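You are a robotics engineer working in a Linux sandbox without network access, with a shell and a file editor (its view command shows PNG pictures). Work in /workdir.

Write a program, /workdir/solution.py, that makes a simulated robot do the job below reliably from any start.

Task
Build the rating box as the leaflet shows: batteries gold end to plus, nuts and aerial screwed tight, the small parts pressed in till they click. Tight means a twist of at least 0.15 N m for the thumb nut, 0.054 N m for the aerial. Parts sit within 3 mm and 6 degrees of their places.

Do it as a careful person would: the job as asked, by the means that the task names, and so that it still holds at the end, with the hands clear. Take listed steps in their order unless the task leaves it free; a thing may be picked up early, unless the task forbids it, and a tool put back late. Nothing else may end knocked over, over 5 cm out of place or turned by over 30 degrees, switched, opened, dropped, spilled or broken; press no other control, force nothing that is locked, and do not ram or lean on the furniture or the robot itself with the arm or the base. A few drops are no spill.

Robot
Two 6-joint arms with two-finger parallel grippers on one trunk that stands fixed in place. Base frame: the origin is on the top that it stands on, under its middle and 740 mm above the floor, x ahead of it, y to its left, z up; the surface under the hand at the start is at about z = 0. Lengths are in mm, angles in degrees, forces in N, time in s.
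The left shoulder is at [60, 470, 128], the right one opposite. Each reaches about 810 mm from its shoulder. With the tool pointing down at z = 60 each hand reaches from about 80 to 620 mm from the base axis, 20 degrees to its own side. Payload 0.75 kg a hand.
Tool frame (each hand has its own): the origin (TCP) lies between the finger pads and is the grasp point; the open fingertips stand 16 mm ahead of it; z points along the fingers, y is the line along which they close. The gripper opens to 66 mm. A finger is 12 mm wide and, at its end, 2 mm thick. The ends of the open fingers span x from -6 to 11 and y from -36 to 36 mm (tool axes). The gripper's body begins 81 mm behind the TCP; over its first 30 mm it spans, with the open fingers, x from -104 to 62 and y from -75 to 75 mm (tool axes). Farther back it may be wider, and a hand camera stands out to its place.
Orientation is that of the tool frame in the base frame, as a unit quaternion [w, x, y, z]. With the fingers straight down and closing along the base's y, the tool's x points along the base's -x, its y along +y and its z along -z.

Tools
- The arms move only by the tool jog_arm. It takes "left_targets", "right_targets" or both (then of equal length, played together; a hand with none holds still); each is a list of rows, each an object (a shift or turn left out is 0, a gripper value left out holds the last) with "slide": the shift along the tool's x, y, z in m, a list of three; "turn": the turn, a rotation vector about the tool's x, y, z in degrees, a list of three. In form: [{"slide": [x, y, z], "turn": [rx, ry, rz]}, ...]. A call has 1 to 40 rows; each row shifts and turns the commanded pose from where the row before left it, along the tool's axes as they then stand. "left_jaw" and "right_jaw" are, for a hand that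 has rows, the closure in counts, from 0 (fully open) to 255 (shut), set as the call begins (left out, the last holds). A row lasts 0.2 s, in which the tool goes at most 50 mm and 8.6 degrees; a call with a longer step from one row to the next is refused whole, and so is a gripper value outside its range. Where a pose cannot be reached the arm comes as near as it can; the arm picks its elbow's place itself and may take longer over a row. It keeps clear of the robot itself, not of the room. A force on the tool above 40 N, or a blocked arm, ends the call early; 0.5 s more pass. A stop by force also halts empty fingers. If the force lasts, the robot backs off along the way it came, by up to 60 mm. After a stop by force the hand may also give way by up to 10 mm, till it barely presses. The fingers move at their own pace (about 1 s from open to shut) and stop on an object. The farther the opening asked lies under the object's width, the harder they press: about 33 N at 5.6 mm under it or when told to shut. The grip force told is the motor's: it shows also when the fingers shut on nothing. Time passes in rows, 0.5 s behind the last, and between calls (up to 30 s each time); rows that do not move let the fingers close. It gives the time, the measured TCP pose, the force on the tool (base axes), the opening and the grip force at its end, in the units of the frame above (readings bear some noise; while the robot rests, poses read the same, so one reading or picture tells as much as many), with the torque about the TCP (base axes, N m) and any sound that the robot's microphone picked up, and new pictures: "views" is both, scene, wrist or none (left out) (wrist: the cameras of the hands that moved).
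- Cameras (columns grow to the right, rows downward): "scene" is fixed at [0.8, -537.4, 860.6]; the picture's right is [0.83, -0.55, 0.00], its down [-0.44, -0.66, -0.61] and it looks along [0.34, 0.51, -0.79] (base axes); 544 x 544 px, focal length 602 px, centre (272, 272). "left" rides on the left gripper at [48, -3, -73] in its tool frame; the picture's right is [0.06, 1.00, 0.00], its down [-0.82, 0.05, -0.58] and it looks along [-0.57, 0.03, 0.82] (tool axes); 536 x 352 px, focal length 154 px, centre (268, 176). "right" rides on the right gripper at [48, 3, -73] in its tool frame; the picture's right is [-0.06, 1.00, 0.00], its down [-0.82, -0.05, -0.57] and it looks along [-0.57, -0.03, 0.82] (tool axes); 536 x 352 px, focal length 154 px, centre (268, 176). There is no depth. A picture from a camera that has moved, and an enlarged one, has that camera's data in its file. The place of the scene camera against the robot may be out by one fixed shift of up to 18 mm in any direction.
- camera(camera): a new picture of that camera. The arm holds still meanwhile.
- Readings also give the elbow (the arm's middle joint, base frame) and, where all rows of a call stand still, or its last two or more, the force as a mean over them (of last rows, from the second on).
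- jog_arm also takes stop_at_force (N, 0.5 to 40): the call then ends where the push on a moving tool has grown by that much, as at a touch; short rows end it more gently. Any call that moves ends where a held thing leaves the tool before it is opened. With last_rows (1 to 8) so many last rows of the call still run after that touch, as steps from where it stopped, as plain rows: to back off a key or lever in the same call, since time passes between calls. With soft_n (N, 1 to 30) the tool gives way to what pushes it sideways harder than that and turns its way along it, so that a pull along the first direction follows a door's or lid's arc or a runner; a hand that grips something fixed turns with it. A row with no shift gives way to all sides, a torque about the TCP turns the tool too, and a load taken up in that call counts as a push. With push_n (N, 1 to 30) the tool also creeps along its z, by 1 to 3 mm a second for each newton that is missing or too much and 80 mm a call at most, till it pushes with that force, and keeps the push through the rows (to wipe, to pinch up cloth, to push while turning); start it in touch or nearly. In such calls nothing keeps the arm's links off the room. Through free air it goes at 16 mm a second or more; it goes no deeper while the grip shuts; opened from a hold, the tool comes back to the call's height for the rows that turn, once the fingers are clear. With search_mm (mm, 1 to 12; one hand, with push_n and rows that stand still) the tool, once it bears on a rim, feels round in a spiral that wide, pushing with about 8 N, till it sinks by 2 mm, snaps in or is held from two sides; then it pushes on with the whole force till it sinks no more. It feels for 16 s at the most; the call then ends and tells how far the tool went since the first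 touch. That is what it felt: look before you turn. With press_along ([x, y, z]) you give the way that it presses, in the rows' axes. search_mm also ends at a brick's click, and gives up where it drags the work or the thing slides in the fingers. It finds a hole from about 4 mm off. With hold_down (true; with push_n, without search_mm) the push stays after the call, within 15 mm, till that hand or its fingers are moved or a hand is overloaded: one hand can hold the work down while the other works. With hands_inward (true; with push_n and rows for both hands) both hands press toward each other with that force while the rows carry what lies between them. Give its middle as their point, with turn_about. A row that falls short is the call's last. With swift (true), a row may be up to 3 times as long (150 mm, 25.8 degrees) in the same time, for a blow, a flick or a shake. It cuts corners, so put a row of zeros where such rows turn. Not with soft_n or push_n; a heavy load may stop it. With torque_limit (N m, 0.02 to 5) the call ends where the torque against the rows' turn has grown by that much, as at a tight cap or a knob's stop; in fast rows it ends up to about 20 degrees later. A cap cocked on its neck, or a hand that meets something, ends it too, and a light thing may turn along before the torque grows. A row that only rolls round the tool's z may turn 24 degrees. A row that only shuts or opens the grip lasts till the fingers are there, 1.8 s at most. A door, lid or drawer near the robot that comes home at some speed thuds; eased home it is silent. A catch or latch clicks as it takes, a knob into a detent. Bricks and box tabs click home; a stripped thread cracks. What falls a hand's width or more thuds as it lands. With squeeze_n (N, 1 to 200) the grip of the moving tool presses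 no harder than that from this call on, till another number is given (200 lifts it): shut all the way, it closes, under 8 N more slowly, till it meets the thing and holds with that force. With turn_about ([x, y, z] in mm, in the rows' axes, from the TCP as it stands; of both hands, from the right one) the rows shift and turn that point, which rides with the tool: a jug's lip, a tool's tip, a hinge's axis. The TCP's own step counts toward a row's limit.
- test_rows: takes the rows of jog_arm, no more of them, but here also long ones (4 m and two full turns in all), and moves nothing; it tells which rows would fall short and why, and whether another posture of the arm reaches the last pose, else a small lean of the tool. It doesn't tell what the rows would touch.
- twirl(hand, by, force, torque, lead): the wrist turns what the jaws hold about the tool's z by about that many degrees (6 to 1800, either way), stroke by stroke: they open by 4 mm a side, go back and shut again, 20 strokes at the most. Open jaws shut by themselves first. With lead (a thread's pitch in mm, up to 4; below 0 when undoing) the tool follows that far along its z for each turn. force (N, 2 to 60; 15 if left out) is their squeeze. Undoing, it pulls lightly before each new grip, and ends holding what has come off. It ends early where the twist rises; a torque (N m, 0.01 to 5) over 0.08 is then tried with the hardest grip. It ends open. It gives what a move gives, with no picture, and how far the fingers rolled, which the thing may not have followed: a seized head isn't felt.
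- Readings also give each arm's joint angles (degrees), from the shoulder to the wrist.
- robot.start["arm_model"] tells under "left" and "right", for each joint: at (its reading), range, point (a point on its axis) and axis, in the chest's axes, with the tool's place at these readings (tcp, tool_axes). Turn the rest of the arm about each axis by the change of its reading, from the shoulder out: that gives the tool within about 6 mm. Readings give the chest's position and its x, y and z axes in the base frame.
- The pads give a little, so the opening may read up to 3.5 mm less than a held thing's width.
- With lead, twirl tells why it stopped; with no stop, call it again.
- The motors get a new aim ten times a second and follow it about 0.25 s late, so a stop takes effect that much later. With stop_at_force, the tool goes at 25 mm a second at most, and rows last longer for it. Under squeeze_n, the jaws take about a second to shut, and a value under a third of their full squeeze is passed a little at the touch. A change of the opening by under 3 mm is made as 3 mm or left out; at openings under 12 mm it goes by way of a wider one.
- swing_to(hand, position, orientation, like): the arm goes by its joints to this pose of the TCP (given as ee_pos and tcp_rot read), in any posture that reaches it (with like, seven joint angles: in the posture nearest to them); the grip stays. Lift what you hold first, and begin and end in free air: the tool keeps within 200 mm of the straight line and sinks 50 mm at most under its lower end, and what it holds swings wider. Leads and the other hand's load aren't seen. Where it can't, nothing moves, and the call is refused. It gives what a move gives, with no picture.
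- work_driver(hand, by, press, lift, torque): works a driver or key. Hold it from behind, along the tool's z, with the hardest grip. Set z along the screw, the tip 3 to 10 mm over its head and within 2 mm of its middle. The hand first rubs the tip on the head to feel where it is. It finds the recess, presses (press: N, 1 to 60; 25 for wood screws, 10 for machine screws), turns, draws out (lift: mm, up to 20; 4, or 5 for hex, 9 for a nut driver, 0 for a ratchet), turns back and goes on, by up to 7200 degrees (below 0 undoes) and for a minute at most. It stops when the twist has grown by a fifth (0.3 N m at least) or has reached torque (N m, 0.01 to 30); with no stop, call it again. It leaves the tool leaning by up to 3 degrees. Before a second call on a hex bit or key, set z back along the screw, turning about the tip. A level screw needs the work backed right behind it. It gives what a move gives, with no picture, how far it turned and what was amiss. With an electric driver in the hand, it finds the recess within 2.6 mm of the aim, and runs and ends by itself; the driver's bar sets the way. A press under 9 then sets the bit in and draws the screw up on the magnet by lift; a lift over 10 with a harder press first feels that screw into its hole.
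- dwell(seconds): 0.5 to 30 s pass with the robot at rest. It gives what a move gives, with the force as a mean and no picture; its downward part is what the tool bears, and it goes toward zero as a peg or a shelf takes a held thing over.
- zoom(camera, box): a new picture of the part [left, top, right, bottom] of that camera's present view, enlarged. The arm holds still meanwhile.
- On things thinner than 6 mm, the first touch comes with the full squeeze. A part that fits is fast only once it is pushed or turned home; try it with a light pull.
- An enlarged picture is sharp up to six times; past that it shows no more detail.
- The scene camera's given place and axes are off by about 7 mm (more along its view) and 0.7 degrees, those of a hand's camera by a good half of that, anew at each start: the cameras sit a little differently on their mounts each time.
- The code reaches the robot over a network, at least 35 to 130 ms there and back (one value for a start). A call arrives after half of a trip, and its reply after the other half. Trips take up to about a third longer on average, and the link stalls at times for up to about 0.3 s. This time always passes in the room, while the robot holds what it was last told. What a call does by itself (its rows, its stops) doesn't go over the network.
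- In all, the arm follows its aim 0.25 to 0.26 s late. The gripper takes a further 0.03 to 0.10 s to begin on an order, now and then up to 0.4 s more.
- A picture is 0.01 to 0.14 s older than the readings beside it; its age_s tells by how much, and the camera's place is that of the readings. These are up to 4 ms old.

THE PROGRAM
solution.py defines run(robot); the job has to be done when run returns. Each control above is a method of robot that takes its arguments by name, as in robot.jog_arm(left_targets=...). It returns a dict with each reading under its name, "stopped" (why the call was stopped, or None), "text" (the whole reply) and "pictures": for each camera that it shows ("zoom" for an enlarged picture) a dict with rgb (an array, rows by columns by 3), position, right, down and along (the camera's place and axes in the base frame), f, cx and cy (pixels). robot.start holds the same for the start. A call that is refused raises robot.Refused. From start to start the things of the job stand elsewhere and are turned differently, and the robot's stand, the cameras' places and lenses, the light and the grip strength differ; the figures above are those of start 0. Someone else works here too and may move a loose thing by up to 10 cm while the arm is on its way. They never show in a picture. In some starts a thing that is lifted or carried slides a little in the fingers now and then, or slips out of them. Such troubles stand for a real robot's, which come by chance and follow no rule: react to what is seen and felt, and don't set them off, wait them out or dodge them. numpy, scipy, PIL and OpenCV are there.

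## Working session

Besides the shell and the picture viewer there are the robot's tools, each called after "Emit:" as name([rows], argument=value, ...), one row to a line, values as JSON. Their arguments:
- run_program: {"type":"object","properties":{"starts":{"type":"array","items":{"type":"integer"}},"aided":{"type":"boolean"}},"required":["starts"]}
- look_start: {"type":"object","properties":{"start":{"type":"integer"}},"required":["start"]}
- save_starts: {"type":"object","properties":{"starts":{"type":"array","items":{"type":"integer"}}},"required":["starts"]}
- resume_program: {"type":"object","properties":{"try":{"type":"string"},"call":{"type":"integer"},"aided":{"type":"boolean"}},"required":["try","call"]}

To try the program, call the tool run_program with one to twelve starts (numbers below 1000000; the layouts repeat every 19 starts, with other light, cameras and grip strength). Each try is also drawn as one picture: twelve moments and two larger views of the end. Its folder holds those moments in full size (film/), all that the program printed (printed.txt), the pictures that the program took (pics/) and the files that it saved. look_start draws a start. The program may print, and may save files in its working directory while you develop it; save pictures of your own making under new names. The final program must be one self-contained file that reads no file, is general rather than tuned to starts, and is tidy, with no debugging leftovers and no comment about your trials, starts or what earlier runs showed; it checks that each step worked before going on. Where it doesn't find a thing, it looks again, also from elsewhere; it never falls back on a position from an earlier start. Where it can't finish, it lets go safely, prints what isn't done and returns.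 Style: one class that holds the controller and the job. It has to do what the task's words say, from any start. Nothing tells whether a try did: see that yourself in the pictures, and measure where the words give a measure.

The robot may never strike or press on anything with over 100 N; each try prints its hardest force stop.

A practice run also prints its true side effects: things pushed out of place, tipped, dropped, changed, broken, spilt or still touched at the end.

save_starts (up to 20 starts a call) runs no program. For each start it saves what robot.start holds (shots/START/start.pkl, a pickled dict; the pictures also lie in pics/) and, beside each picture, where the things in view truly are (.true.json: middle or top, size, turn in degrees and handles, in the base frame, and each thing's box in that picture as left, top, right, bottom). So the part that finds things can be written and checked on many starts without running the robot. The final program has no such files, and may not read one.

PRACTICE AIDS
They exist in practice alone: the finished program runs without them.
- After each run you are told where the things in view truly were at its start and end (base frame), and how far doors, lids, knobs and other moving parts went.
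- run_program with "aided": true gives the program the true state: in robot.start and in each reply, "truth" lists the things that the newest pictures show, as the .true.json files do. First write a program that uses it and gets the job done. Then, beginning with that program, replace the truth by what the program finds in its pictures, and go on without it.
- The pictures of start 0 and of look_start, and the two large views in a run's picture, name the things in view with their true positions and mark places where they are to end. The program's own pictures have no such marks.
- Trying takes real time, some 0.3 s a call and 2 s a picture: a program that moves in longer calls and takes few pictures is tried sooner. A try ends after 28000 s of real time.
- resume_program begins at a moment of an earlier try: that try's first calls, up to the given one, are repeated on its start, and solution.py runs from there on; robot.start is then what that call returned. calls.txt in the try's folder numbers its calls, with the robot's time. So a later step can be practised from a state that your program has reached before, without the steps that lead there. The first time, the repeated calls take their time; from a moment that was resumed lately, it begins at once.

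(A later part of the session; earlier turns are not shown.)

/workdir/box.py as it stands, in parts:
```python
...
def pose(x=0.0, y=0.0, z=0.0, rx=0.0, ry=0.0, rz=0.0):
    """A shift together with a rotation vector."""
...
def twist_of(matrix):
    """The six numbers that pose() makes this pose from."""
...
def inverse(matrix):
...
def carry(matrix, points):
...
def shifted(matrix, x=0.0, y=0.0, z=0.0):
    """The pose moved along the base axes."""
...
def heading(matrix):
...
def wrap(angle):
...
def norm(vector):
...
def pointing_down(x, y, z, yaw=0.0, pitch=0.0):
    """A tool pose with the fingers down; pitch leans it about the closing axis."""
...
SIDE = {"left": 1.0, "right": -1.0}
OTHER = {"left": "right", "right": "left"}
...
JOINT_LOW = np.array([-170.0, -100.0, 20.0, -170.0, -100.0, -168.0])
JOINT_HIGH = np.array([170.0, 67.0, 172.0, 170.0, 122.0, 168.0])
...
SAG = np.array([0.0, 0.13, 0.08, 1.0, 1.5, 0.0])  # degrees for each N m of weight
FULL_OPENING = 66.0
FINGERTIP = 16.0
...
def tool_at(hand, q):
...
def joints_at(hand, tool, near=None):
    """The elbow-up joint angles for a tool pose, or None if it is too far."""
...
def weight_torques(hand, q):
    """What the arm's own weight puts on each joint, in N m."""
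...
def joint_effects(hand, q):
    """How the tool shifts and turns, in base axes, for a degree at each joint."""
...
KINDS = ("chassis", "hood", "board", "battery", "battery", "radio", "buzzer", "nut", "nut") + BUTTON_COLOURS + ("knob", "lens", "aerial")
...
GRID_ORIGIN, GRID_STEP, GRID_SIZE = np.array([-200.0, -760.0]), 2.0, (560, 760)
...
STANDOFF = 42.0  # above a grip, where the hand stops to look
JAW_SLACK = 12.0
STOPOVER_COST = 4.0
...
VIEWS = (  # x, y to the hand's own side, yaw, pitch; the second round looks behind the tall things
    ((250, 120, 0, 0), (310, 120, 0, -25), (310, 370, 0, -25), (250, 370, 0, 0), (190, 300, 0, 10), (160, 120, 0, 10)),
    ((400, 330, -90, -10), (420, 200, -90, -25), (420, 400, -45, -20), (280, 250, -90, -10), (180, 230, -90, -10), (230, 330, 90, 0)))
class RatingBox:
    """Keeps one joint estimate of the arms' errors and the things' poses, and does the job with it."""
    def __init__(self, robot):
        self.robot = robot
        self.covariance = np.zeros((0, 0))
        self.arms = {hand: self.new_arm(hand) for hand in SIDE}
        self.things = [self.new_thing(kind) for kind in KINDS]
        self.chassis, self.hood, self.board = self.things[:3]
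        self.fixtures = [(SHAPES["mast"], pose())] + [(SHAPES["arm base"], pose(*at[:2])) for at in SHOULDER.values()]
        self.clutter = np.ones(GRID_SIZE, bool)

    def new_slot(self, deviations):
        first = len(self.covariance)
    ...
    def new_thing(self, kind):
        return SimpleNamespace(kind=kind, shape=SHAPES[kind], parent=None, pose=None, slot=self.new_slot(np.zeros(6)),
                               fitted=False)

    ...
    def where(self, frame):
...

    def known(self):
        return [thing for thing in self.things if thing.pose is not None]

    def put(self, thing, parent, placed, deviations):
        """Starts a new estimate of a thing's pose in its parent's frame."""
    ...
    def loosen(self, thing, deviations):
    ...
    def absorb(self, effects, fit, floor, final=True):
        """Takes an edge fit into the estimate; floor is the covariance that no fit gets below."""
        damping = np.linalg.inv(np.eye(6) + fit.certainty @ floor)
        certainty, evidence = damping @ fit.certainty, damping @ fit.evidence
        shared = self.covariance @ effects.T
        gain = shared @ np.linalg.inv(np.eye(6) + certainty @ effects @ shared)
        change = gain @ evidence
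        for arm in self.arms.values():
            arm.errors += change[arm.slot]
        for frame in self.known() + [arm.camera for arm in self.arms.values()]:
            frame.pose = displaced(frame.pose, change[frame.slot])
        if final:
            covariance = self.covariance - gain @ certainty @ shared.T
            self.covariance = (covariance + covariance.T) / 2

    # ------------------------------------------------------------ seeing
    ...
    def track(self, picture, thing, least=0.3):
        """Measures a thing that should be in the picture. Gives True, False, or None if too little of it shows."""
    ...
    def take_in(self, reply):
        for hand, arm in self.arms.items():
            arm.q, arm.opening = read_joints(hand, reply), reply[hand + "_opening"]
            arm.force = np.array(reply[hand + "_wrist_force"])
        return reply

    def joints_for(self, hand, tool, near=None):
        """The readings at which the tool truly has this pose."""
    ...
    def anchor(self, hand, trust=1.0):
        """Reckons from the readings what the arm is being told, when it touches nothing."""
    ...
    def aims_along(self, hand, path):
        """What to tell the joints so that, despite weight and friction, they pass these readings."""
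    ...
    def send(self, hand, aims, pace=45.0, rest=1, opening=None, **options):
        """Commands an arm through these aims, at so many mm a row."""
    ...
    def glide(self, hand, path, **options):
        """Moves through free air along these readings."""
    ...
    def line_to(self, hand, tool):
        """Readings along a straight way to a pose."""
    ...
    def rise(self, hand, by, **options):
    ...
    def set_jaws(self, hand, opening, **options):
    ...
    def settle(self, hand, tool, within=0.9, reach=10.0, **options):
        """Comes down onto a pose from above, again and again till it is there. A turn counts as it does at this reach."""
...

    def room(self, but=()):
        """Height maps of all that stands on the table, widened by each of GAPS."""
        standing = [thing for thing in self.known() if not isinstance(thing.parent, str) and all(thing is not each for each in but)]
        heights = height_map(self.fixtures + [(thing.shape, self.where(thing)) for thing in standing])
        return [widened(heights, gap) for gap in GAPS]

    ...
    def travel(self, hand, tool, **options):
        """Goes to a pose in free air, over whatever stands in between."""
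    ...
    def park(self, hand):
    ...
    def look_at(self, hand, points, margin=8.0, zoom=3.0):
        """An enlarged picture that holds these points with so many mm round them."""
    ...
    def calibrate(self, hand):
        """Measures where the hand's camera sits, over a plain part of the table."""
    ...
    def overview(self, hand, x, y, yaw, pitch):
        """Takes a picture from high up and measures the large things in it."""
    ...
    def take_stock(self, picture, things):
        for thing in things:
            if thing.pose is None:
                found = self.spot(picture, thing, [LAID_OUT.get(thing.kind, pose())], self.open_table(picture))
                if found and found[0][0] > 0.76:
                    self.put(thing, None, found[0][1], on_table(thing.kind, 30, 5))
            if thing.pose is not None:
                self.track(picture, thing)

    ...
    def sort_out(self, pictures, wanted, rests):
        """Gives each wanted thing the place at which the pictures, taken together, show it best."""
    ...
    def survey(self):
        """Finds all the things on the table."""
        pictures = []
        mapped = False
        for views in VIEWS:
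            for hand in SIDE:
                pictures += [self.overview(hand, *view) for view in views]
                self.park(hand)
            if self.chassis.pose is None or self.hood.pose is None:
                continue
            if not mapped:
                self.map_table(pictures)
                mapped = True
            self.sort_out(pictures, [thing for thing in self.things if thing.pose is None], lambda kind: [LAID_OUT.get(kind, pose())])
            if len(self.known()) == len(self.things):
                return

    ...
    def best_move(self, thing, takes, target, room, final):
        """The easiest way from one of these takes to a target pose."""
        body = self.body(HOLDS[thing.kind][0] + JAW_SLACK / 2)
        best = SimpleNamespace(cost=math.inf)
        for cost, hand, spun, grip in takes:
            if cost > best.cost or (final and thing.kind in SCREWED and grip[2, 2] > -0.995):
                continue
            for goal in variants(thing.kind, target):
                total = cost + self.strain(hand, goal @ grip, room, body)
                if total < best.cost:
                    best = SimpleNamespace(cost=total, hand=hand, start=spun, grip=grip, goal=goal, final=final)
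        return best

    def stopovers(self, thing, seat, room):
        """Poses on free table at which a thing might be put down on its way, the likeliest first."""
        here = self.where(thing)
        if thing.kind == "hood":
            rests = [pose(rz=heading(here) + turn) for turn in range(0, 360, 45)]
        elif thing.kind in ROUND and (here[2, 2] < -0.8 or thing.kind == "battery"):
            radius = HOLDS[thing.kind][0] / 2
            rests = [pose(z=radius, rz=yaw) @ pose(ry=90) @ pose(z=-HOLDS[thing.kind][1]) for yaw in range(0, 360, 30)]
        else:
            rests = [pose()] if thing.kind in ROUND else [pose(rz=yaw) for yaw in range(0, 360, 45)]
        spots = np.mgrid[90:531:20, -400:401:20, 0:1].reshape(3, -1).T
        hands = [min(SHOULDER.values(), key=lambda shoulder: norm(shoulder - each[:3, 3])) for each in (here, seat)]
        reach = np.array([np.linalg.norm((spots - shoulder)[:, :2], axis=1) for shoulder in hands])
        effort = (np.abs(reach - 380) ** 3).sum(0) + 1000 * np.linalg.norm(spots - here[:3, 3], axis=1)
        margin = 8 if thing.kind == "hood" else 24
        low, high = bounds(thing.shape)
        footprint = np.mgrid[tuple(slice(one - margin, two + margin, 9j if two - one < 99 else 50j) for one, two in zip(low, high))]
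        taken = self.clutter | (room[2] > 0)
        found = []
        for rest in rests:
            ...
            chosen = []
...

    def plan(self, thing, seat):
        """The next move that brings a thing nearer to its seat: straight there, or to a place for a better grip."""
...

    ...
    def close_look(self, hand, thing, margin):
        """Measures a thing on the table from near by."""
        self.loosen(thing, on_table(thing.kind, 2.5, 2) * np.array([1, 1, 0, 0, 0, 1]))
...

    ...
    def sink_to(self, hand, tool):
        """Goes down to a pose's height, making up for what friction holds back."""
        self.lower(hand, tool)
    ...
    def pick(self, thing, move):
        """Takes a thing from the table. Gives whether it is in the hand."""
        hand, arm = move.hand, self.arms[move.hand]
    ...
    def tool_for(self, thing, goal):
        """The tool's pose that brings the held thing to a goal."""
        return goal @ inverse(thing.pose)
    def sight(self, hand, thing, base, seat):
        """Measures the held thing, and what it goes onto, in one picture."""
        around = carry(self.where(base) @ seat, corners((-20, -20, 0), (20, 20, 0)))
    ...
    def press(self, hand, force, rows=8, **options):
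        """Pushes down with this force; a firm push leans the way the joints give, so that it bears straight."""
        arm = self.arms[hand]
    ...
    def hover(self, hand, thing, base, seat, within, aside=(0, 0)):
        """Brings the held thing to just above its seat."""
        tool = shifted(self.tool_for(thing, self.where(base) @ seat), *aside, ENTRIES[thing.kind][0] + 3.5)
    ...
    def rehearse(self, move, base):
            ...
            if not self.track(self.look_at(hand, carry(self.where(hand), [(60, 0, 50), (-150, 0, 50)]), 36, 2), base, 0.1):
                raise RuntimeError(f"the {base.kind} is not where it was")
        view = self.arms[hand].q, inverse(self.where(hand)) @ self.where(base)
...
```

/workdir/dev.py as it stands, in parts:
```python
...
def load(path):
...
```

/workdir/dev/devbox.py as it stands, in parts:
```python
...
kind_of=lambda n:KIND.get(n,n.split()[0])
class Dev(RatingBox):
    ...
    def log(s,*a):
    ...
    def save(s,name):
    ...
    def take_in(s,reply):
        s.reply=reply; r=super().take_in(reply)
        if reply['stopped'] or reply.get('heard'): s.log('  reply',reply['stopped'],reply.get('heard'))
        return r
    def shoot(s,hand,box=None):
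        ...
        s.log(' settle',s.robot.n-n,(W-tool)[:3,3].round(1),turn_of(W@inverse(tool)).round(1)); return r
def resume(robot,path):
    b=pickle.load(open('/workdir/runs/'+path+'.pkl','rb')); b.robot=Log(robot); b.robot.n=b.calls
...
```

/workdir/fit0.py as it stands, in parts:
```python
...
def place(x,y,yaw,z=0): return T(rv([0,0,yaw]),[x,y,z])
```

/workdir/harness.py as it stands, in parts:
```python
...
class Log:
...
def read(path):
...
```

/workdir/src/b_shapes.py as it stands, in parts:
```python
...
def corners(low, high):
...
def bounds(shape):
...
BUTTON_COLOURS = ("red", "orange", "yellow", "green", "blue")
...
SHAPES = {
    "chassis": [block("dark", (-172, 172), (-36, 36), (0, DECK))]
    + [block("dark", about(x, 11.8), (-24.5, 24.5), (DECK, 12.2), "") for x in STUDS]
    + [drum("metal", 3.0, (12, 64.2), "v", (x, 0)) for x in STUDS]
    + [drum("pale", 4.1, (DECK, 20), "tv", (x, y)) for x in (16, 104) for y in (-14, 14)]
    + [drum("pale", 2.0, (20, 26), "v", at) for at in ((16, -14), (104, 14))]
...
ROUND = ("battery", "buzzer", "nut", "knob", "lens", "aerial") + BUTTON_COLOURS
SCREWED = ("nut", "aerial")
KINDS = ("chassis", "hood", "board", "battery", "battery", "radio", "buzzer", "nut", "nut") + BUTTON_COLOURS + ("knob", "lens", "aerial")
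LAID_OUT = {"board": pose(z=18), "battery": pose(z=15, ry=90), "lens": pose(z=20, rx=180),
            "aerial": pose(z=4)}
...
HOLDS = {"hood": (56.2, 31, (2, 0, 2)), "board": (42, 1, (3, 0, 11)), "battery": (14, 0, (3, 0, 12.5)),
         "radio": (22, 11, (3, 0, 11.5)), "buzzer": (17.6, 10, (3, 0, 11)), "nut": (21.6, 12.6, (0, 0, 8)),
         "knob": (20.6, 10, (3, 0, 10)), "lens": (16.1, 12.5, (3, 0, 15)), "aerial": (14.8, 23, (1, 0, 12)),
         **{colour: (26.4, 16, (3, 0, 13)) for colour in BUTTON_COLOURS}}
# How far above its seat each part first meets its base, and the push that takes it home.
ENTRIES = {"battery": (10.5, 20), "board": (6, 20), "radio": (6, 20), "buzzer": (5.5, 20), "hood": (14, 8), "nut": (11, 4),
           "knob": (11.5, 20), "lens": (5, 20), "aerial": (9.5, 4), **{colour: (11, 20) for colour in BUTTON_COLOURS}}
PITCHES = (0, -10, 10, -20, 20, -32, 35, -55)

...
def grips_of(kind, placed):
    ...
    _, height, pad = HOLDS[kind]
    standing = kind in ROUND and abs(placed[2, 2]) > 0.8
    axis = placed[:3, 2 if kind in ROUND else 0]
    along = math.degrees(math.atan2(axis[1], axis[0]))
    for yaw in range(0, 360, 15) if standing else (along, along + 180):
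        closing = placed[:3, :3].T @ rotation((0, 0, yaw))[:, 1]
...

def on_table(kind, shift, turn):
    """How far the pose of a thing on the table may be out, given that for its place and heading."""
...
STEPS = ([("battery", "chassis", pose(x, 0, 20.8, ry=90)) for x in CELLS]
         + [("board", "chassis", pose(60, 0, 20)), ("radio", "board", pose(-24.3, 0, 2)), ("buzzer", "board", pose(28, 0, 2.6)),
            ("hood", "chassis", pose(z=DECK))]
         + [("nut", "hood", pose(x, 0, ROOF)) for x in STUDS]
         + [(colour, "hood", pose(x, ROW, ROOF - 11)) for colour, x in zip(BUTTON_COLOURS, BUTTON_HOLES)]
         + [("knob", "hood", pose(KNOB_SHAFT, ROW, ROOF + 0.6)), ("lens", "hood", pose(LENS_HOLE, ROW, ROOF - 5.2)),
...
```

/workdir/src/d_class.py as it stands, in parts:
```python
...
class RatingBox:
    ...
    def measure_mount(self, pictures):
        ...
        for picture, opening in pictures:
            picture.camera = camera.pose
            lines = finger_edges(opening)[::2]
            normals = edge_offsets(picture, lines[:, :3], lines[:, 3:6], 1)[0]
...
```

```bash
cd /workdir; python - <<'E'
import re
p='src/b_shapes.py'; s=open(p).read()
a=s.index('# How far above its seat each part'); b=s.index('PITCHES =')
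s=s[:a]+'''# How far above its seat each part first meets its base, and how far above it a loose part comes to rest once it is in.
ENTRIES = {"battery": (10.5, 5.5), "board": (6, 0), "radio": (6, 3.5), "buzzer": (5.5, 1), "hood": (15, 0), "nut": (11.2, 6.1),
           "knob": (11.5, 1), "lens": (5.2, 1), "aerial": (9.3, 5), **{colour: (11, 2) for colour in BUTTON_COLOURS}}
CLICKING = ("battery", "radio", "buzzer", "knob", "lens") + BUTTON_COLOURS
TWISTS = {"nut": (0.2, 0.16), "aerial": (0.09, 0.062)}  # in N m: what to ask for, and what will do if the fingers slip
'''+s[b:]
s=s.replace('SCREWED = ("nut", "aerial")\n','')
s=s.replace('''    standing = kind in ROUND and abs(placed[2, 2]) > 0.8
''','''    standing = kind in ROUND and abs(placed[2, 2]) > 0.8
    if kind in ROUND and kind != "battery" and not standing:
        pad = (3, 0, 12)
''')
s=s.replace('''def on_table(''','''def upright_grip(kind):
    """The tool's pose in the frame of a standing thing that it holds from straight above."""
    _, height, pad = HOLDS[kind]
    return pointing_down(0, 0, height) @ pose(*np.negative(pad))


def lying(kind):
    return pose(z=HOLDS[kind][0] / 2, ry=90) @ pose(z=-HOLDS[kind][1])


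def overturned(kind):
    return pose(z=bounds(SHAPES[kind])[1][2], rx=180)


def laid_out(kind):
    return [LAID_OUT.get(kind, pose())]


def any_rest(kind):
    """All the ways in which a thing may lie on the table."""
    if kind == "battery":
        return laid_out(kind) + [lying(kind)]
    if kind in ("chassis", "hood"):
        return [pose()]
    return [pose()] + ([lying(kind), overturned(kind)] if kind in ROUND else []) + (laid_out(kind) if kind == "board" else [])


def on_table(''')
open(p,'w').write(s)

p='src/g_plan.py'; s=open(p).read()
s=s.replace('thing.kind in SCREWED','thing.kind in TWISTS')
a=s.index('        elif thing.kind in ROUND and (here[2, 2] < -0.8'); b=s.index('        else:\n            rests = [pose()] if')
s=s[:a]+'''        elif thing.kind == "battery":
            rests = [pose(rz=yaw) @ lying(thing.kind) for yaw in range(0, 360, 30)]
        elif thing.kind in ROUND and here[2, 2] < -0.8:
            rests = [overturned(thing.kind)]
'''+s[b:]
a=s.index('    def plan(')
s=s[:a]+'''    def onward(self, thing, takes, seat, room):
        """The easiest way from one of these takes to the seat. A move with no goal passes the thing to the other hand."""
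        best = self.best_move(thing, takes, seat, room, True)
        for cost, hand, spun, grip in takes:
            if grip[2, 2] > 0.8 and cost + STOPOVER_COST < best.cost:
                passed = [(cost + STOPOVER_COST, OTHER[hand], spun, upright_grip(thing.kind))]
                total = self.best_move(thing, passed, seat, room, True).cost
                if total < best.cost:
                    best = SimpleNamespace(cost=total, hand=hand, start=spun, grip=grip, goal=None, final=False)
        return best

    def plan(self, thing, seat, regrip=False):
        """The next move that brings a thing nearer to its seat: straight there, or to a place for a better grip."""
        room, here = self.room(but=(thing,)), self.where(thing)
        takes = [(0.0, thing.parent, here, inverse(thing.pose))] if self.holder(thing) else self.takes(thing, here, room)
        best = SimpleNamespace(cost=math.inf) if regrip else self.onward(thing, takes, seat, room)
        score = best.cost
        for stop in self.stopovers(thing, seat, room) if score > STOPOVER_COST + 4 else ():
            first = self.best_move(thing, takes, stop, room, False)
            if first.cost + STOPOVER_COST < score:
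                rest = min(self.onward(thing, self.takes(thing, stop, room), seat, room).cost, 100)
                if first.cost + STOPOVER_COST + rest < score:
                    best, score = first, first.cost + STOPOVER_COST + rest
        if math.isinf(score):
            raise RuntimeError(f"no hand can bring the {thing.kind} to its place")
        return best

    def meeting(self, giver, grips):
        """A pose for a thing in mid-air at which both hands can hold it with these grips."""
        def slack(placed):
            postures = [joints_at(hand, placed @ grip) for hand, grip in grips.items()]
            if any(q is None for q in postures):
                return -math.inf
            return (np.minimum(postures - JOINT_LOW * (1, 1, 1, 1, 0, 1), JOINT_HIGH - postures) * (1, 1, 1, 0.5, 1, 0.5)).min()

        return max((pose(x, 0, 230, rx=90 * SIDE[giver]) @ pose(rz=roll) for x in (250, 270, 290) for roll in range(0, 360, 15)), key=slack)
'''
open(p,'w').write(s)

p='src/f_survey.py'; s=open(p).read()
s=s.replace('[LAID_OUT.get(thing.kind, pose())]','laid_out(thing.kind)').replace('lambda kind: [LAID_OUT.get(kind, pose())]','laid_out')
s+='''
    def lose(self, thing):
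        """Forgets where a thing is, but for the place at which to begin looking for it."""
        thing.last_place = self.where(thing)[:3, 3]
        for arm in self.arms.values():
            if arm.load is thing:
                arm.load = None
        thing.parent = thing.pose = None

    def find(self, thing):
        """Looks for a thing all over the table, first where it last was."""
        def distance(choice):
            hand, (x, y, yaw, pitch) = choice
            middle = carry(pointing_down(x, SIDE[hand] * y, 0, SIDE[hand] * yaw), (5 * pitch - 30, 0, 0))
            return norm((middle - thing.last_place)[:2]) + abs(yaw)

        choices = sorted(((hand, view) for hand in SIDE for views in VIEWS for view in views), key=distance)
        pictures = []
        for first in range(0, len(choices), 3):
            for hand, view in choices[first:first + 3]:
                self.park(OTHER[hand])
                pictures.append(self.overview(hand, *view))
            if thing.pose is None:
                self.sort_out(pictures[-6:], [thing], any_rest)
            if thing.pose is not None:
                return
        raise RuntimeError(f"the {thing.kind} is nowhere to be seen")
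'''
open(p,'w').write(s)

p='src/d_class.py'; s=open(p).read()
s=s.replace("fitted=False)","last_place=np.array([300.0, 0.0, 0.0]), clicked=False, fitted=False)")
s=s.replace('''    def known(self):
        return [thing for thing in self.things if thing.pose is not None]
''','''    def holder(self, thing):
        return thing.parent if isinstance(thing.parent, str) else None

    def root(self, thing):
        """The thing at the bottom of the assembly that this one belongs to."""
        return thing if thing.parent is None or self.holder(thing) else self.root(thing.parent)

    def known(self):
        return [thing for thing in self.things if self.root(thing).pose is not None]
''')
s=s.replace('''        self.clutter = np.ones(GRID_SIZE, bool)
''','''        self.clutter = np.ones(GRID_SIZE, bool)
        self.rehearsal = None
''')
open(p,'w').write(s)

p='src/e_motion.py'; s=open(p).read()
s=s.replace("if not isinstance(thing.parent, str) and all","if not self.holder(thing) and all")
s=s.replace('''        return reply

    def joints_for''','''        for arm in self.arms.values():
            thing = arm.load
            if thing is not None and arm.opening < 3:
                self.lose(thing)
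                raise RuntimeError(f"the {thing.kind} slipped out of the fingers")
        return reply

    def joints_for''')
s=s.replace('''    def room(self''','''    def relax(self, hand):
        """Aims the arm at where it stands, so that it stays there when friction stops holding it."""
        arm = self.arms[hand]
        arm.lead = np.zeros(6)
        self.send(hand, [arm.q - SAG * weight_torques(hand, arm.q)])

    def room(self''')
open(p,'w').write(s)
E
cat > src/h_handle.py <<'E'

    # ------------------------------------------------------------ taking and putting down

    def box_of(self, thing):
        return carry(self.where(thing), corners(*bounds(thing.shape)))

    def close_look(self, hand, thing, margin):
        """Measures a thing on the table from near by."""
        for shift, turn in ((2.5, 2), (10, 10)):
            self.loosen(thing, on_table(thing.kind, shift, turn) * np.array([1, 1, 0, 0, 0, 1]))
            if self.track(self.look_at(hand, self.box_of(thing), margin + shift), thing, 0.2):
                return
        self.lose(thing)
        raise RuntimeError(f"the {thing.kind} is not where it was")

    def sink_to(self, hand, tool):
        """Goes down to a pose's height, making up for what friction holds back."""
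        self.send(hand, self.aims_along(hand, self.line_to(hand, tool)), pace=6)
        for _ in range(3):
            short = (self.where(hand) - tool)[2, 3]
            if short < 0.8:
                break
            aim = shifted(tool_at(hand, self.arms[hand].aim), z=-short)
            self.send(hand, [joints_at(hand, aim, self.arms[hand].aim)], pace=3)

    def clasp(self, hand, thing):
        """Shuts the fingers on a thing that lies between them."""
        arm, (width, height, _) = self.arms[hand], HOLDS[thing.kind]
        self.set_jaws(hand, 0, rest=3)
        if abs(arm.opening - width + 1.5) > 3:
            self.set_jaws(hand, width + JAW_SLACK, rest=2)
            raise RuntimeError(f"the fingers missed the {thing.kind}")
        held = inverse(self.where(hand)) @ self.where(thing)
        held[1, 3] -= carry(held, (0, 0, height))[1]
        self.put(thing, hand, held, (1.2, 0.3, 1.0, 1, 1, 1.5))
        arm.load = thing

    def pick(self, thing, move):
        """Takes a thing from the table."""
        hand = move.hand
        thing.pose = move.start
        self.park(OTHER[hand])
        self.travel(hand, shifted(move.start @ move.grip, z=STANDOFF), opening=FULL_OPENING)
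        self.close_look(hand, thing, 22)
        tip = carry(self.where(thing) @ move.grip, (0, 0, FINGERTIP))[2]
        above = min(self.box_of(thing)[:, 2].max() - tip + 6, 28)
        self.settle(hand, shifted(self.where(thing) @ move.grip, z=above), 2.0)
        self.close_look(hand, thing, 8)
        tool = self.where(thing) @ move.grip
        self.settle(hand, shifted(tool, z=above), 0.6, opening=HOLDS[thing.kind][0] + JAW_SLACK)
        self.sink_to(hand, tool)
        self.clasp(hand, thing)
        self.rise(hand, STANDOFF, pace=15)

    def tool_for(self, thing, goal):
        """The tool's pose that brings the held thing to a goal."""
        return goal @ inverse(thing.pose)

    def check_grip(self, picture, thing):
        """Measures how a thing sits in the fingers, where it may have slid."""
        for deviations in ((0.7, 0.1, 0.7, 0.3, 0.7, 0.3), (4, 0.3, 4, 1, 8, 1)):
            self.loosen(thing, deviations)
            if self.track(picture, thing, 0.1) is not False:
                return

    def press(self, hand, force, rows=8, **options):
        """Pushes down with this force; a firm push leans the way the joints give, so that it bears straight."""
        arm = self.arms[hand]
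        effects = joint_effects(hand, arm.q)[:3]
        way = effects @ (SAG * effects[2]) if force > 10 else np.array([0.0, 0.0, 1.0])
        way = -way @ tool_at(hand, arm.aim)[:3, :3] / norm(way)
        reply = self.send(hand, [], rest=rows, push_n=force, press_along=way.tolist(), **options)
        self.anchor(hand)
        return reply

    def let_go(self, hand, thing, parent, placed, deviations):
        self.arms[hand].load = None
        self.put(thing, parent, placed, deviations)
        self.set_jaws(hand, HOLDS[thing.kind][0] + JAW_SLACK / 2 + 2, rest=2)
        self.rise(hand, 30, pace=10)

    def set_down(self, hand, thing, goal):
        """Puts the held thing on the table."""
        self.travel(hand, shifted(self.tool_for(thing, goal), z=STANDOFF))
        self.check_grip(self.look_at(hand, self.box_of(thing)), thing)
        self.settle(hand, shifted(self.tool_for(thing, goal), z=10), 2)
        self.press(hand, 3, 5)
        self.relax(hand)
        self.let_go(hand, thing, None, shifted(goal, *(self.where(thing) - goal)[:2, 3]), on_table(thing.kind, 3, 3))
        self.rise(hand, bounds(thing.shape)[1][2])

    def hand_over(self, giver, thing):
        """Passes a thing that is held by its foot to the other hand, which takes it by its head."""
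        taker, width = OTHER[giver], HOLDS[thing.kind][0]
        self.check_grip(self.look_at(giver, self.box_of(thing)), thing)
        grip = pose(rz=heading(inverse(thing.pose)) + 90) @ upright_grip(thing.kind)
        placed = self.meeting(giver, {giver: inverse(thing.pose), taker: grip})
        for hand, tool in ((giver, self.tool_for(thing, placed)), (taker, placed @ grip @ pose(z=-70))):
            self.travel(hand, pointing_down(270, SIDE[hand] * 200, 260))
            self.travel(hand, tool, opening=FULL_OPENING if hand == taker else None)
        held = thing.pose
        self.put(thing, None, self.where(thing), (12, 12, 12, 2.5, 2.5, 2.5))
        try:
            for back in (30, 8, 0):
                self.loosen(thing, (1.5, 1.5, 1.5, 0, 0, 0))
                if not self.track(self.look_at(taker, self.box_of(thing), 8 + back), thing, 0.2):
                    raise RuntimeError(f"the {taker} camera does not show the {thing.kind}")
                self.settle(taker, self.where(thing) @ grip @ pose(z=-back), 0.8 + back / 10)
            self.clasp(taker, thing)
        except RuntimeError:
            self.put(thing, giver, held, (1.2, 0.3, 1.0, 1, 3, 1.5))
            self.back_away(taker)
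            raise
        self.arms[giver].load = None
        self.set_jaws(giver, width + 2 * JAW_SLACK, rest=2)
        self.back_away(giver)
        self.travel(taker, pointing_down(270, SIDE[taker] * 200, 260))

    def back_away(self, hand):
        self.glide(hand, self.line_to(hand, self.where(hand) @ pose(z=-60)), pace=15)
        self.park(hand)

    # ------------------------------------------------------------ fitting

    def offset(self, thing, base, seat):
        """How far a thing is from its seat, along the base axes, and how far it leans."""
        placed, goal = self.where(thing), self.where(base) @ seat
        axis = 2 if thing.kind in ROUND else slice(3)
        return (placed - goal)[:3, 3], math.degrees(np.abs(placed - goal)[:3, axis].max())

    def measure_base(self, picture, base):
        """Measures the box, which may have shifted on the table."""
        root = self.root(base)
        for shift, turn in ((0.4, 0.1), (8, 3)):
            self.loosen(root, (shift, shift, 0, 0, 0, turn))
            if self.track(picture, base, 0.05) is not False:
                return
        self.lose(root)
        raise RuntimeError(f"the {base.kind} is not where it was")

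    def rehearse(self, move):
        """Measures the chassis from the pose in which the hand will hide it with the hood."""
        hand, chassis = move.hand, self.chassis
        tool = shifted(move.goal @ move.grip, z=ENTRIES["hood"][0] + 3.5)
        on_chassis = inverse(self.where(chassis)) @ tool
        self.park(OTHER[hand])
        self.travel(hand, shifted(tool, z=STANDOFF), opening=FULL_OPENING)
        for within in (None, 3, 2):
            if within:
                self.settle(hand, self.where(chassis) @ on_chassis, within)
            self.measure_base(self.look_at(hand, carry(self.where(hand), [(60, 0, 50), (-150, 0, 50)]), 36, 2), chassis)
        self.rehearsal = hand, self.arms[hand].q, inverse(self.where(hand)) @ self.where(chassis)
        self.rise(hand, STANDOFF)

    def recall(self):
        """Puts the estimate of the chassis where the rehearsal saw it."""
        hand, q, seen = self.rehearsal
        arm = self.arms[hand]
        now, arm.q = arm.q, q
        self.chassis.pose = self.where(hand) @ seen
        arm.q = now

    def sight(self, hand, thing, base, seat):
        """Measures the held thing, and what it goes onto, in one picture."""
        around = carry(self.where(base) @ seat, corners((-20, -20, 0), (20, 20, 0)))
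        ahead = carry(self.where(hand), [(70, 0, 40), (3, 0, 12), (-20, 0, 16)])
        picture = self.look_at(hand, np.vstack([ahead, around]), 3, 2.0)
        self.check_grip(picture, thing)
        if thing is self.hood:
            self.recall()
        else:
            self.measure_base(picture, base)

    def hover(self, hand, thing, base, seat, within, aside=(0, 0)):
        """Brings the held thing to just above its seat."""
        tool = shifted(self.tool_for(thing, self.where(base) @ seat), *aside, ENTRIES[thing.kind][0] + 3.5)
        self.settle(hand, tool, within, bounds(thing.shape)[1][0])

    def push(self, hand, thing, force, **options):
        """Presses on a thing and listens for its click."""
        if "snap" in str(self.press(hand, force, **options).get("heard")):
            thing.clicked = True

    def is_in(self, thing, base, seat):
        """Whether the held thing has gone past the rim of its place."""
        rim, rest = ENTRIES[thing.kind]
        return thing.clicked or self.offset(thing, base, seat)[0][2] < min((rim + rest) / 2, rim - 3)

    def insert(self, hand, thing, base, seat):
        """Sets the held thing into its place, with a new look and aim after each miss. Gives whether it went in."""
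        self.travel(hand, shifted(self.tool_for(thing, self.where(base) @ seat), z=STANDOFF))
        self.sight(hand, thing, base, seat)
        self.hover(hand, thing, base, seat, 2.5)
        aside = np.zeros(2)
        for attempt in range(5):
            self.sight(hand, thing, base, seat)
            self.hover(hand, thing, base, seat, 0.6, aside)
            before = self.offset(thing, base, seat)[0]
            self.push(hand, thing, 5)
            miss = self.offset(thing, base, seat)[0]
            aside = 0.7 * np.clip(before - miss, -1.5, 1.5)[:2]
            feeling = not self.is_in(thing, base, seat) and (attempt > 1 or thing is self.hood)
            if feeling:
                self.push(hand, thing, 8, rows=2, search_mm=3 + attempt + 3 * (thing is self.hood))
            if thing.kind in CLICKING and (feeling or self.is_in(thing, base, seat) or norm(miss[:2]) < 1.3):
                for force in (10, 15, 20, 26):
                    shallow = ENTRIES[thing.kind][0] - ENTRIES[thing.kind][1] < 6
                    if not thing.clicked and (force < 15 or shallow or self.is_in(thing, base, seat)):
                        self.push(hand, thing, force)
            if self.is_in(thing, base, seat):
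                return True
            self.rise(hand, 8, pace=6)
        self.rise(hand, STANDOFF)
        return False

    def inspect(self, hand, thing, base, seat):
        """Measures a thing that was let go in its place. Gives its offset and lean."""
        picture = self.look_at(hand, self.box_of(thing), 25, 2.5)
        if thing is self.hood:
            self.loosen(self.chassis, (3, 3, 0, 0, 0, 0.5))
        else:
            self.measure_base(picture, base)
        if self.track(picture, thing, 0.1) is False:
            self.loosen(thing, (3, 3, 3, 8, 8, 3))
            if self.track(picture, thing, 0.1) is False:
                self.lose(thing)
                raise RuntimeError(f"the {thing.kind} did not stay in its place")
        return self.offset(thing, base, seat)

    def thumb(self, hand, thing, base, seat, force):
        """Presses on the highest part of a thing with the shut fingertips."""
        placed = self.where(thing)
        ends = [(0, 0, -14), (0, 0, 14)] if thing.kind == "battery" else [(0, 0, bounds(thing.shape)[1][2])]
        point = max(carry(placed, ends), key=lambda each: each[2]) + (0, 0, 7 * (thing.kind == "battery"))
        tool = self.where(hand)
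        tool = shifted(tool, *point - carry(tool, (3.5, 0, FINGERTIP)))
        self.set_jaws(hand, 0, rest=2)
        self.settle(hand, shifted(tool, z=6), 1.0)
        for each in (8, force):
            self.push(hand, thing, each)
        self.rise(hand, 20, pace=10)
        self.set_jaws(hand, HOLDS[thing.kind][0] + JAW_SLACK, rest=2)

    def secure(self, hand, thing, base, seat):
        """Lets go of a thing in its place, and sees to it that it sits right."""
        self.let_go(hand, thing, base, seat, (0.4, 0.4, 1, 0.3, 0.3, 0.1) if thing is self.hood else (0.5, 0.5, 2, 2, 2, 1))
        for force in (20, 26, 32, None):
            miss, lean = self.inspect(hand, thing, base, seat)
            if norm(miss[:2]) < 2.5 and miss[2] < 3 and lean < 4 and (thing.clicked or thing.kind not in CLICKING or not force):
                self.put(thing, base, seat, (0.2, 0.2, 0.2, 0.1, 0.1, 0.05))
                thing.fitted = True
                return
            if norm(miss[:2]) > 4 or thing.kind not in CLICKING or not force:
                break
            self.thumb(hand, thing, base, seat, force)
        self.put(thing, None, self.where(thing), (1, 1, 1, 2, 2, 2))
        raise RuntimeError(f"the {thing.kind} does not sit right")

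    def screw(self, hand, thing, base, seat):
        """Turns a thing that stands on its thread till it is down and tight, centring the fingers anew for each bout."""
        arm, (torque, enough) = self.arms[hand], TWISTS[thing.kind]
        grip = pose(rz=heading(inverse(self.where(base) @ seat) @ self.where(hand)) + 180) @ upright_grip(thing.kind)
        height, tight = ENTRIES[thing.kind][1], 0
        arm.load = None
        for bout in range(12):
            by = 360 if bout == 0 or height < 1.5 else 720
            reply = self.take_in(self.robot.twirl(hand=hand, by=by, torque=torque, lead=1.0))
            self.anchor(hand)
            slip = re.search(r"at about ([\d.]+) N m", reply["stopped"] or "")
            reached = "rose to the torque" in (reply["stopped"] or "") or bool(slip and float(slip[1]) >= enough)
            self.put(thing, base, shifted(seat, z=max(height - reply["fingers rolled"] / 360, 0)), (0.3, 0.3, 1, 0.5, 0.5, 0))
            self.loosen(self.root(base), (2.5, 2.5, 0, 0, 0, 1))
            self.rise(hand, 14, pace=6)
            self.glide(hand, [self.joints_for(hand, shifted(self.where(thing) @ grip, z=16))])
            height = max(self.inspect(hand, thing, base, seat)[0][2], 0)
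            tight = tight + 1 if reached and height < 2 else 0
            if tight == 2:
                thing.fitted = True
                self.rise(hand, bounds(thing.shape)[1][2], pace=10)
                return
            self.settle(hand, self.where(thing) @ grip, 0.7, opening=HOLDS[thing.kind][0] + 9)
            self.relax(hand)
        raise RuntimeError(f"the {thing.kind} does not get tight")
E
cat > src/i_job.py <<'E'

    # ------------------------------------------------------------ the job

    def advance(self, thing, base, seat):
        """Makes the next move that brings a thing nearer to its seat."""
        for each in (self.root(base), thing):
            if each.pose is None:
                self.find(each)
        move = self.plan(thing, self.where(base) @ seat)
        hand = move.hand
        target = inverse(self.where(base)) @ move.goal if move.final else None
        if not self.holder(thing):
            if move.final and thing is self.hood:
                self.rehearse(move)
            self.pick(thing, move)
        thing.clicked = False
        if move.goal is None:
            self.hand_over(hand, thing)
        elif not move.final:
            self.set_down(hand, thing, move.goal)
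        elif not self.insert(hand, thing, base, target):
            self.set_down(hand, thing, self.plan(thing, move.goal, regrip=True).goal)
        elif thing.kind in TWISTS:
            self.screw(hand, thing, base, target)
        else:
            self.secure(hand, thing, base, target)

    def back_off(self):
        """Lifts the hands clear of whatever they may be touching."""
        for hand in SIDE:
            self.anchor(hand)
            if self.where(hand)[2, 3] < 130:
                self.send(hand, self.aims_along(hand, self.line_to(hand, shifted(self.where(hand), z=40))), pace=15)
                self.anchor(hand)

    def install(self, kind, base, seat):
        """Does one step of the leaflet, starting over from the present state after each setback."""
        spare = [thing for thing in self.things if thing.kind == kind and not thing.fitted]
        goal = (self.where(base) @ seat)[:3, 3]
        thing = min(spare, key=lambda each: math.inf if each.pose is None else norm(self.where(each)[:3, 3] - goal))
        for _ in range(14):
            try:
                self.advance(thing, base, seat)
            except (RuntimeError, self.robot.Refused) as setback:
                print(f"{kind}: {setback}")
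                self.back_off()
            if thing.fitted:
                return
        raise RuntimeError(f"the {kind} could not be fitted")

    def run(self):
        for hand in SIDE:
            self.calibrate(hand)
        self.survey()
        for kind, base, seat in STEPS:
            self.install(kind, getattr(self, base), seat)
        for hand in SIDE:
            self.park(hand)


def run(robot):
    RatingBox(robot).run()
E
./build.sh; python -m pyflakes box.py 2>/dev/null; python -c "import box"; cat build.sh
```

```text
#!/bin/bash
cd /workdir; cat src/[a-z]_*.py > box.py
```

```bash
cd /workdir; python - <<'E'
p='dev/devbox.py'; s=open(p).read()
s=s[:s.index('def resume(')]
s+='''    cur=None
    def off(s):
        th,base,seat=s.cur
        if th.pose is None or s.root(base).pose is None: return 'lost'
        G=s.where(base)@seat; W=s.where(th); C=s.where(s.chassis)[:3,:3]
        return f'off {(C.T@(W-G)[:3,3]).round(1)} lean {s.offset(th,base,seat)[1]:.1f}'
    def plan(s,thing,*a,**k):
        t=time.time(); m=super().plan(thing,*a,**k); G=m.goal
        s.log(f'PLAN {thing.kind} {m.hand} cost {m.cost:.1f} final {m.final} from',m.start[:3,3].round(),'to',None if G is None else G[:3,3].round(),f'pitch {math.degrees(math.acos(min(1,-(m.start@m.grip)[2,2]))):.0f} {time.time()-t:.0f}s'); s.move=m; return m
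    def clasp(s,hand,thing):
        super().clasp(hand,thing); s.log(f'CLASP {thing.kind} open {s.arms[hand].opening} pad',carry(thing.pose,(0,0,HOLDS[thing.kind][1])).round(1))
    def insert(s,hand,thing,base,seat):
        s.cur=thing,base,seat; r=super().insert(hand,thing,base,seat); return r
    def hover(s,hand,thing,base,seat,within,*a):
        super().hover(hand,thing,base,seat,within,*a)
        if within<1: s.log('HOVER',s.off(),'pad',carry(thing.pose,(0,0,HOLDS[thing.kind][1])).round(1),'q',s.arms[hand].q.round())
    def push(s,hand,thing,force,**k):
        super().push(hand,thing,force,**k); r=s.reply
        s.log(f'PUSH {force} {"search" if "search_mm" in k else ""}',s.off(),'F',s.arms[hand].force,'open',s.arms[hand].opening,'click' if thing.clicked else '',*re.findall(r'since the first touch.*',r['text']))
    def inspect(s,hand,thing,base,seat):
        r=super().inspect(hand,thing,base,seat); s.log('INSPECT',s.off(),'pic',s.npic); return r
    def back_off(s):
        s.log('SETBACK',traceback.format_exc().strip().split('\\n')[-1],[f.name for f in traceback.extract_tb(sys.exc_info()[2]) if 'box.py' in f.filename and 'devbox' not in f.filename][2:]); s.setbacks=getattr(s,'setbacks',0)+1
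        if s.setbacks>s.patience: raise SystemError('too many setbacks')
        super().back_off()
    patience=6; stop=99
    def install(s,kind,base,seat):
        i=sum(t.fitted for t in s.things)
        if i>=s.stop: raise SystemError('stop')
        s.log(f'STEP {i} {kind}'); super().install(kind,base,seat); s.log('TRUE',tell(s,kind)); s.save(f'done{i}')
    def survey(s):
        super().survey(); s.log('SURVEY missing',[t.kind for t in s.things if t.pose is None]); s.save('surveyed')
def resume(robot,path):
    b=pickle.load(open('/workdir/runs/'+path+'.pkl','rb')); b.robot=Log(robot); b.robot.n=b.calls; b.setbacks=0
    vars(b).setdefault('rehearsal',None)
    for t in b.things:
        t.shape=SHAPES[t.kind]; vars(t).setdefault('clicked',False); vars(t).setdefault('last_place',np.array([300.,0,0]))
    return b
def tell(b,*kinds):
    """true pose of things relative to the true chassis"""
    T=b.robot.camera(camera='scene').get('truth',[])+list(b.truth)
    T=list({(t['name'],round(t['centre'][0]/9),round(t['centre'][1]/9)):t for t in T[::-1]}.values())
    ch=[t for t in T if 'chassis' in t['name']]
    if not ch: return ''
    C=pose(*ch[-1]['centre'][:2],0,rz=ch[-1]['yaw']); s=f"chassis {ch[-1]['centre'][:2]} {ch[-1]['yaw']}"
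    for t in T:
        if kind_of(t['name']) in kinds and abs(carry(inverse(C),t['centre'])[1])<40: s+=f" | {kind_of(t['name'])} {carry(inverse(C),t['centre']).round()} yaw {wrap(t['yaw']-heading(C)):.0f} tilt {t['tilt']}"
    return s
def go(robot,path=None,**k):
    b=resume(robot,path) if path else Dev(Log(robot)); vars(b).update(k)
    try:
        if path:
            for kind,base,seat in STEPS[sum(t.fitted for t in b.things):]: b.install(kind,getattr(b,base),seat)
            for h in SIDE: b.park(h)
        else: b.run()
    except Exception: b.log('CRASH',traceback.format_exc())
    b.log('END',sum(t.fitted for t in b.things),'fitted, setbacks',getattr(b,'setbacks',0),'pics',b.npic); b.log('FINAL',tell(b,*KINDS[1:]))
'''
s=s.replace("if reply['stopped'] or reply.get('heard'): s.log('  reply',reply['stopped'],reply.get('heard'))\n        return r","return r").replace("s.reply=reply; r=super().take_in(reply)","s.reply=reply\n        if reply['stopped'] or reply.get('heard') or 'strokes' in reply: s.log('REPLY',reply['stopped'],reply.get('heard'),reply.get('fingers rolled',''))\n        r=super().take_in(reply)")
open(p,'w').write(s)
E
cat > solution.py <<'E'
import sys; sys.path[:0]=['/workdir/dev']
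from devbox import *
def run(robot):
    go(robot)
E
cat > lg.sh <<'E'
#!/bin/bash
# usage: lg.sh RUN [from-step] [to-step] [-a]
f=$(ls -d /workdir/runs/$1*)/log.txt
awk -v a=${2:-0} -v b=${3:-99} -v all=$4 '$2=="STEP"{s=$3; on=1} (on||a==0)&&s>=a&&s<=b&&(all!=""||($0!~/ pic[0-9]+ .*True| settle |SAVED|REPLY None snap/)){print}' $f | sed 's/  */ /g; s/\[ /[/g; s/ \]/]/g' | cut -c1-190
E
chmod +x lg.sh
```

```text
(no output)
```

Emit:
run_program(starts=[2,0], aided=true)

```text
start 2: the program ran to its end; ended at 20 s after 16 calls; force stops 0; side effects: none; picture: runs/040_start2/film.png
truly, at the start (base frame, mm): rating box chassis middle [296.0, 46.0, 33.0], turned 90.0 degrees; circuit board middle [232.0, 347.0, 22.0], turned -108.0 degrees; rating box hood middle [393.0, 8.0, 28.0], turned 89.0 degrees; battery middle [373.0, 258.0, 15.0], turned -94.0 degrees; battery middle [423.0, 255.0, 15.0], turned -94.0 degrees; radio module middle [356.0, 328.0, 8.0], turned 180.0 degrees; buzzer middle [468.0, 161.0, 8.0], turned 106.0 degrees; thumb nut middle [134.0, -181.0, 9.0], turned -107.0 degrees; thumb nut middle [282.0, -194.0, 9.0], turned -138.0 degrees; red push button middle [337.0, -233.0, 12.0], turned 146.0 degrees; orange push button middle [92.0, -297.0, 12.0], turned 159.0 degrees; yellow push button middle [410.0, -228.0, 12.0], turned 18.0 degrees; green push button middle [196.0, 2.0, 12.0], turned -51.0 degrees; blue push button middle [503.0, -268.0, 12.0], turned 147.0 degrees; volume knob middle [312.0, -350.0, 9.0], turned 124.0 degrees; lamp lens middle [226.0, -312.0, 10.0], turned 95.0 degrees
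truly, at the end (base frame, mm): rating box chassis middle [296.0, 46.0, 33.0], turned 90.0 degrees; circuit board middle [232.0, 347.0, 22.0], turned -108.0 degrees; rating box hood middle [393.0, 8.0, 28.0], turned 89.0 degrees; battery middle [373.0, 258.0, 15.0], turned -94.0 degrees; battery middle [423.0, 255.0, 15.0], turned -94.0 degrees; radio module middle [356.0, 328.0, 8.0], turned 180.0 degrees; buzzer middle [468.0, 161.0, 8.0], turned 106.0 degrees; thumb nut middle [134.0, -181.0, 9.0], turned -107.0 degrees; thumb nut middle [282.0, -194.0, 9.0], turned -138.0 degrees; red push button middle [337.0, -233.0, 12.0], turned 146.0 degrees; orange push button middle [92.0, -297.0, 12.0], turned 159.0 degrees; yellow push button middle [410.0, -228.0, 12.0], turned 18.0 degrees; green push button middle [196.0, 2.0, 12.0], turned -51.0 degrees; blue push button middle [503.0, -268.0, 12.0], turned 147.0 degrees; volume knob middle [312.0, -350.0, 9.0], turned 124.0 degrees; lamp lens middle [226.0, -312.0, 10.0], turned 95.0 degrees

start 0: the program ran to its end; ended at 21 s after 16 calls; force stops 0; side effects: none; picture: runs/040_start0/film.png
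truly, at the start (base frame, mm): rating box chassis middle [363.0, 20.0, 33.0], turned -83.0 degrees; circuit board middle [309.0, 278.0, 22.0], turned -78.0 degrees; rating box hood middle [491.0, 26.0, 28.0], turned -88.0 degrees; battery middle [385.0, 309.0, 15.0], turned -77.0 degrees; battery middle [434.0, 320.0, 15.0], turned -77.0 degrees; radio module middle [129.0, 310.0, 8.0], turned -27.0 degrees; buzzer middle [198.0, 73.0, 8.0], turned -68.0 degrees; thumb nut middle [132.0, 98.0, 9.0], turned 162.0 degrees; thumb nut middle [186.0, 240.0, 9.0], turned -13.0 degrees; red push button middle [260.0, -108.0, 12.0], turned -95.0 degrees; orange push button middle [515.0, -377.0, 12.0], turned 170.0 degrees; yellow push button middle [415.0, -296.0, 12.0], turned 139.0 degrees; green push button middle [222.0, -285.0, 12.0], turned 146.0 degrees; blue push button middle [436.0, -383.0, 12.0], turned 160.0 degrees; volume knob middle [228.0, -176.0, 9.0], turned -62.0 degrees; lamp lens middle [249.0, 43.0, 10.0], turned -14.0 degrees
truly, at the end (base frame, mm): rating box chassis middle [363.0, 20.0, 33.0], turned -83.0 degrees; circuit board middle [309.0, 278.0, 22.0], turned -78.0 degrees; rating box hood middle [491.0, 26.0, 28.0], turned -88.0 degrees; battery middle [385.0, 309.0, 15.0], turned -77.0 degrees; battery middle [434.0, 320.0, 15.0], turned -77.0 degrees; radio module middle [129.0, 310.0, 8.0], turned -27.0 degrees; buzzer middle [198.0, 73.0, 8.0], turned -68.0 degrees; thumb nut middle [132.0, 98.0, 9.0], turned 162.0 degrees; thumb nut middle [186.0, 240.0, 9.0], turned -13.0 degrees; red push button middle [260.0, -108.0, 12.0], turned -95.0 degrees; orange push button middle [515.0, -377.0, 12.0], turned 170.0 degrees; yellow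 push button middle [415.0, -296.0, 12.0], turned 139.0 degrees; green push button middle [222.0, -285.0, 12.0], turned 146.0 degrees; blue push button middle [436.0, -383.0, 12.0], turned 160.0 degrees; volume knob middle [228.0, -176.0, 9.0], turned -62.0 degrees; lamp lens middle [249.0, 43.0, 10.0], turned -14.0 degrees
```

```bash
cd /workdir; ./lg.sh 040_start2 | tail -22
```

```text
15 CRASH Traceback (most recent call last):
 File "/workdir/dev/devbox.py", line 104, in go
 else: b.run()
 ~~~~~^^
 File "/workdir/box.py", line 1776, in run
 self.calibrate(hand)
 ~~~~~~~~~~~~~~^^^^^^
 File "/workdir/box.py", line 1215, in calibrate
 raise RuntimeError(f"the {hand} camera does not show the fingers clearly")
RuntimeError: the left camera does not show the fingers clearly

15 END 0 fitted, setbacks 0 pics 6
16 FINAL chassis [296.0, 46.0] 90.0 | knob [-396. -16. 9.] yaw 34 tilt 0 | nut [-240. 14. 9.] yaw 132 tilt 0
```

```bash
cd /workdir; python - <<'E'
p='src/d_class.py'; s=open(p).read()
s=s.replace('''            picture.camera = camera.pose
            lines = finger''','''            picture.camera, picture.free[:] = camera.pose, True
            lines = finger''')
open(p,'w').write(s)
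E
./build.sh; cat > /tmp/c.py <<'E'
import sys; sys.path[:0]=['/workdir/dev']
from devbox import *
import harness, glob
run='/workdir/runs/040_start2'
L=harness.read(run+'/calls.pkl'); pics=sorted(glob.glob(run+'/pics/*.png'))
class R:
    def __init__(s):
        s.start=pickle.load(open('/workdir/shots/2/start.pkl','rb')); s.n=0
    def __getattr__(s,name):
        def call(**k):
            s.n+=1; r=L[s.n][2]
            for c,d in r.get('pictures',{}).items(): d['rgb']=np.array(Image.open([p for p in pics if '/000' not in p][s.k if 'k' in vars(s) else 0]).convert('RGB')); s.k=vars(s).get('k',0)+1
            return r
        return call
b=RatingBox(R()); b.calibrate('left'); print(b.robot.n,twist_of(inverse(b.arms['left'].given_mount)@b.arms['left'].camera.pose))
E
python /tmp/c.py 2>&1 | tail -3
```

```text
5 [ 0.25 -1.65 -4.28  0.39  0.31 -0.09]
```

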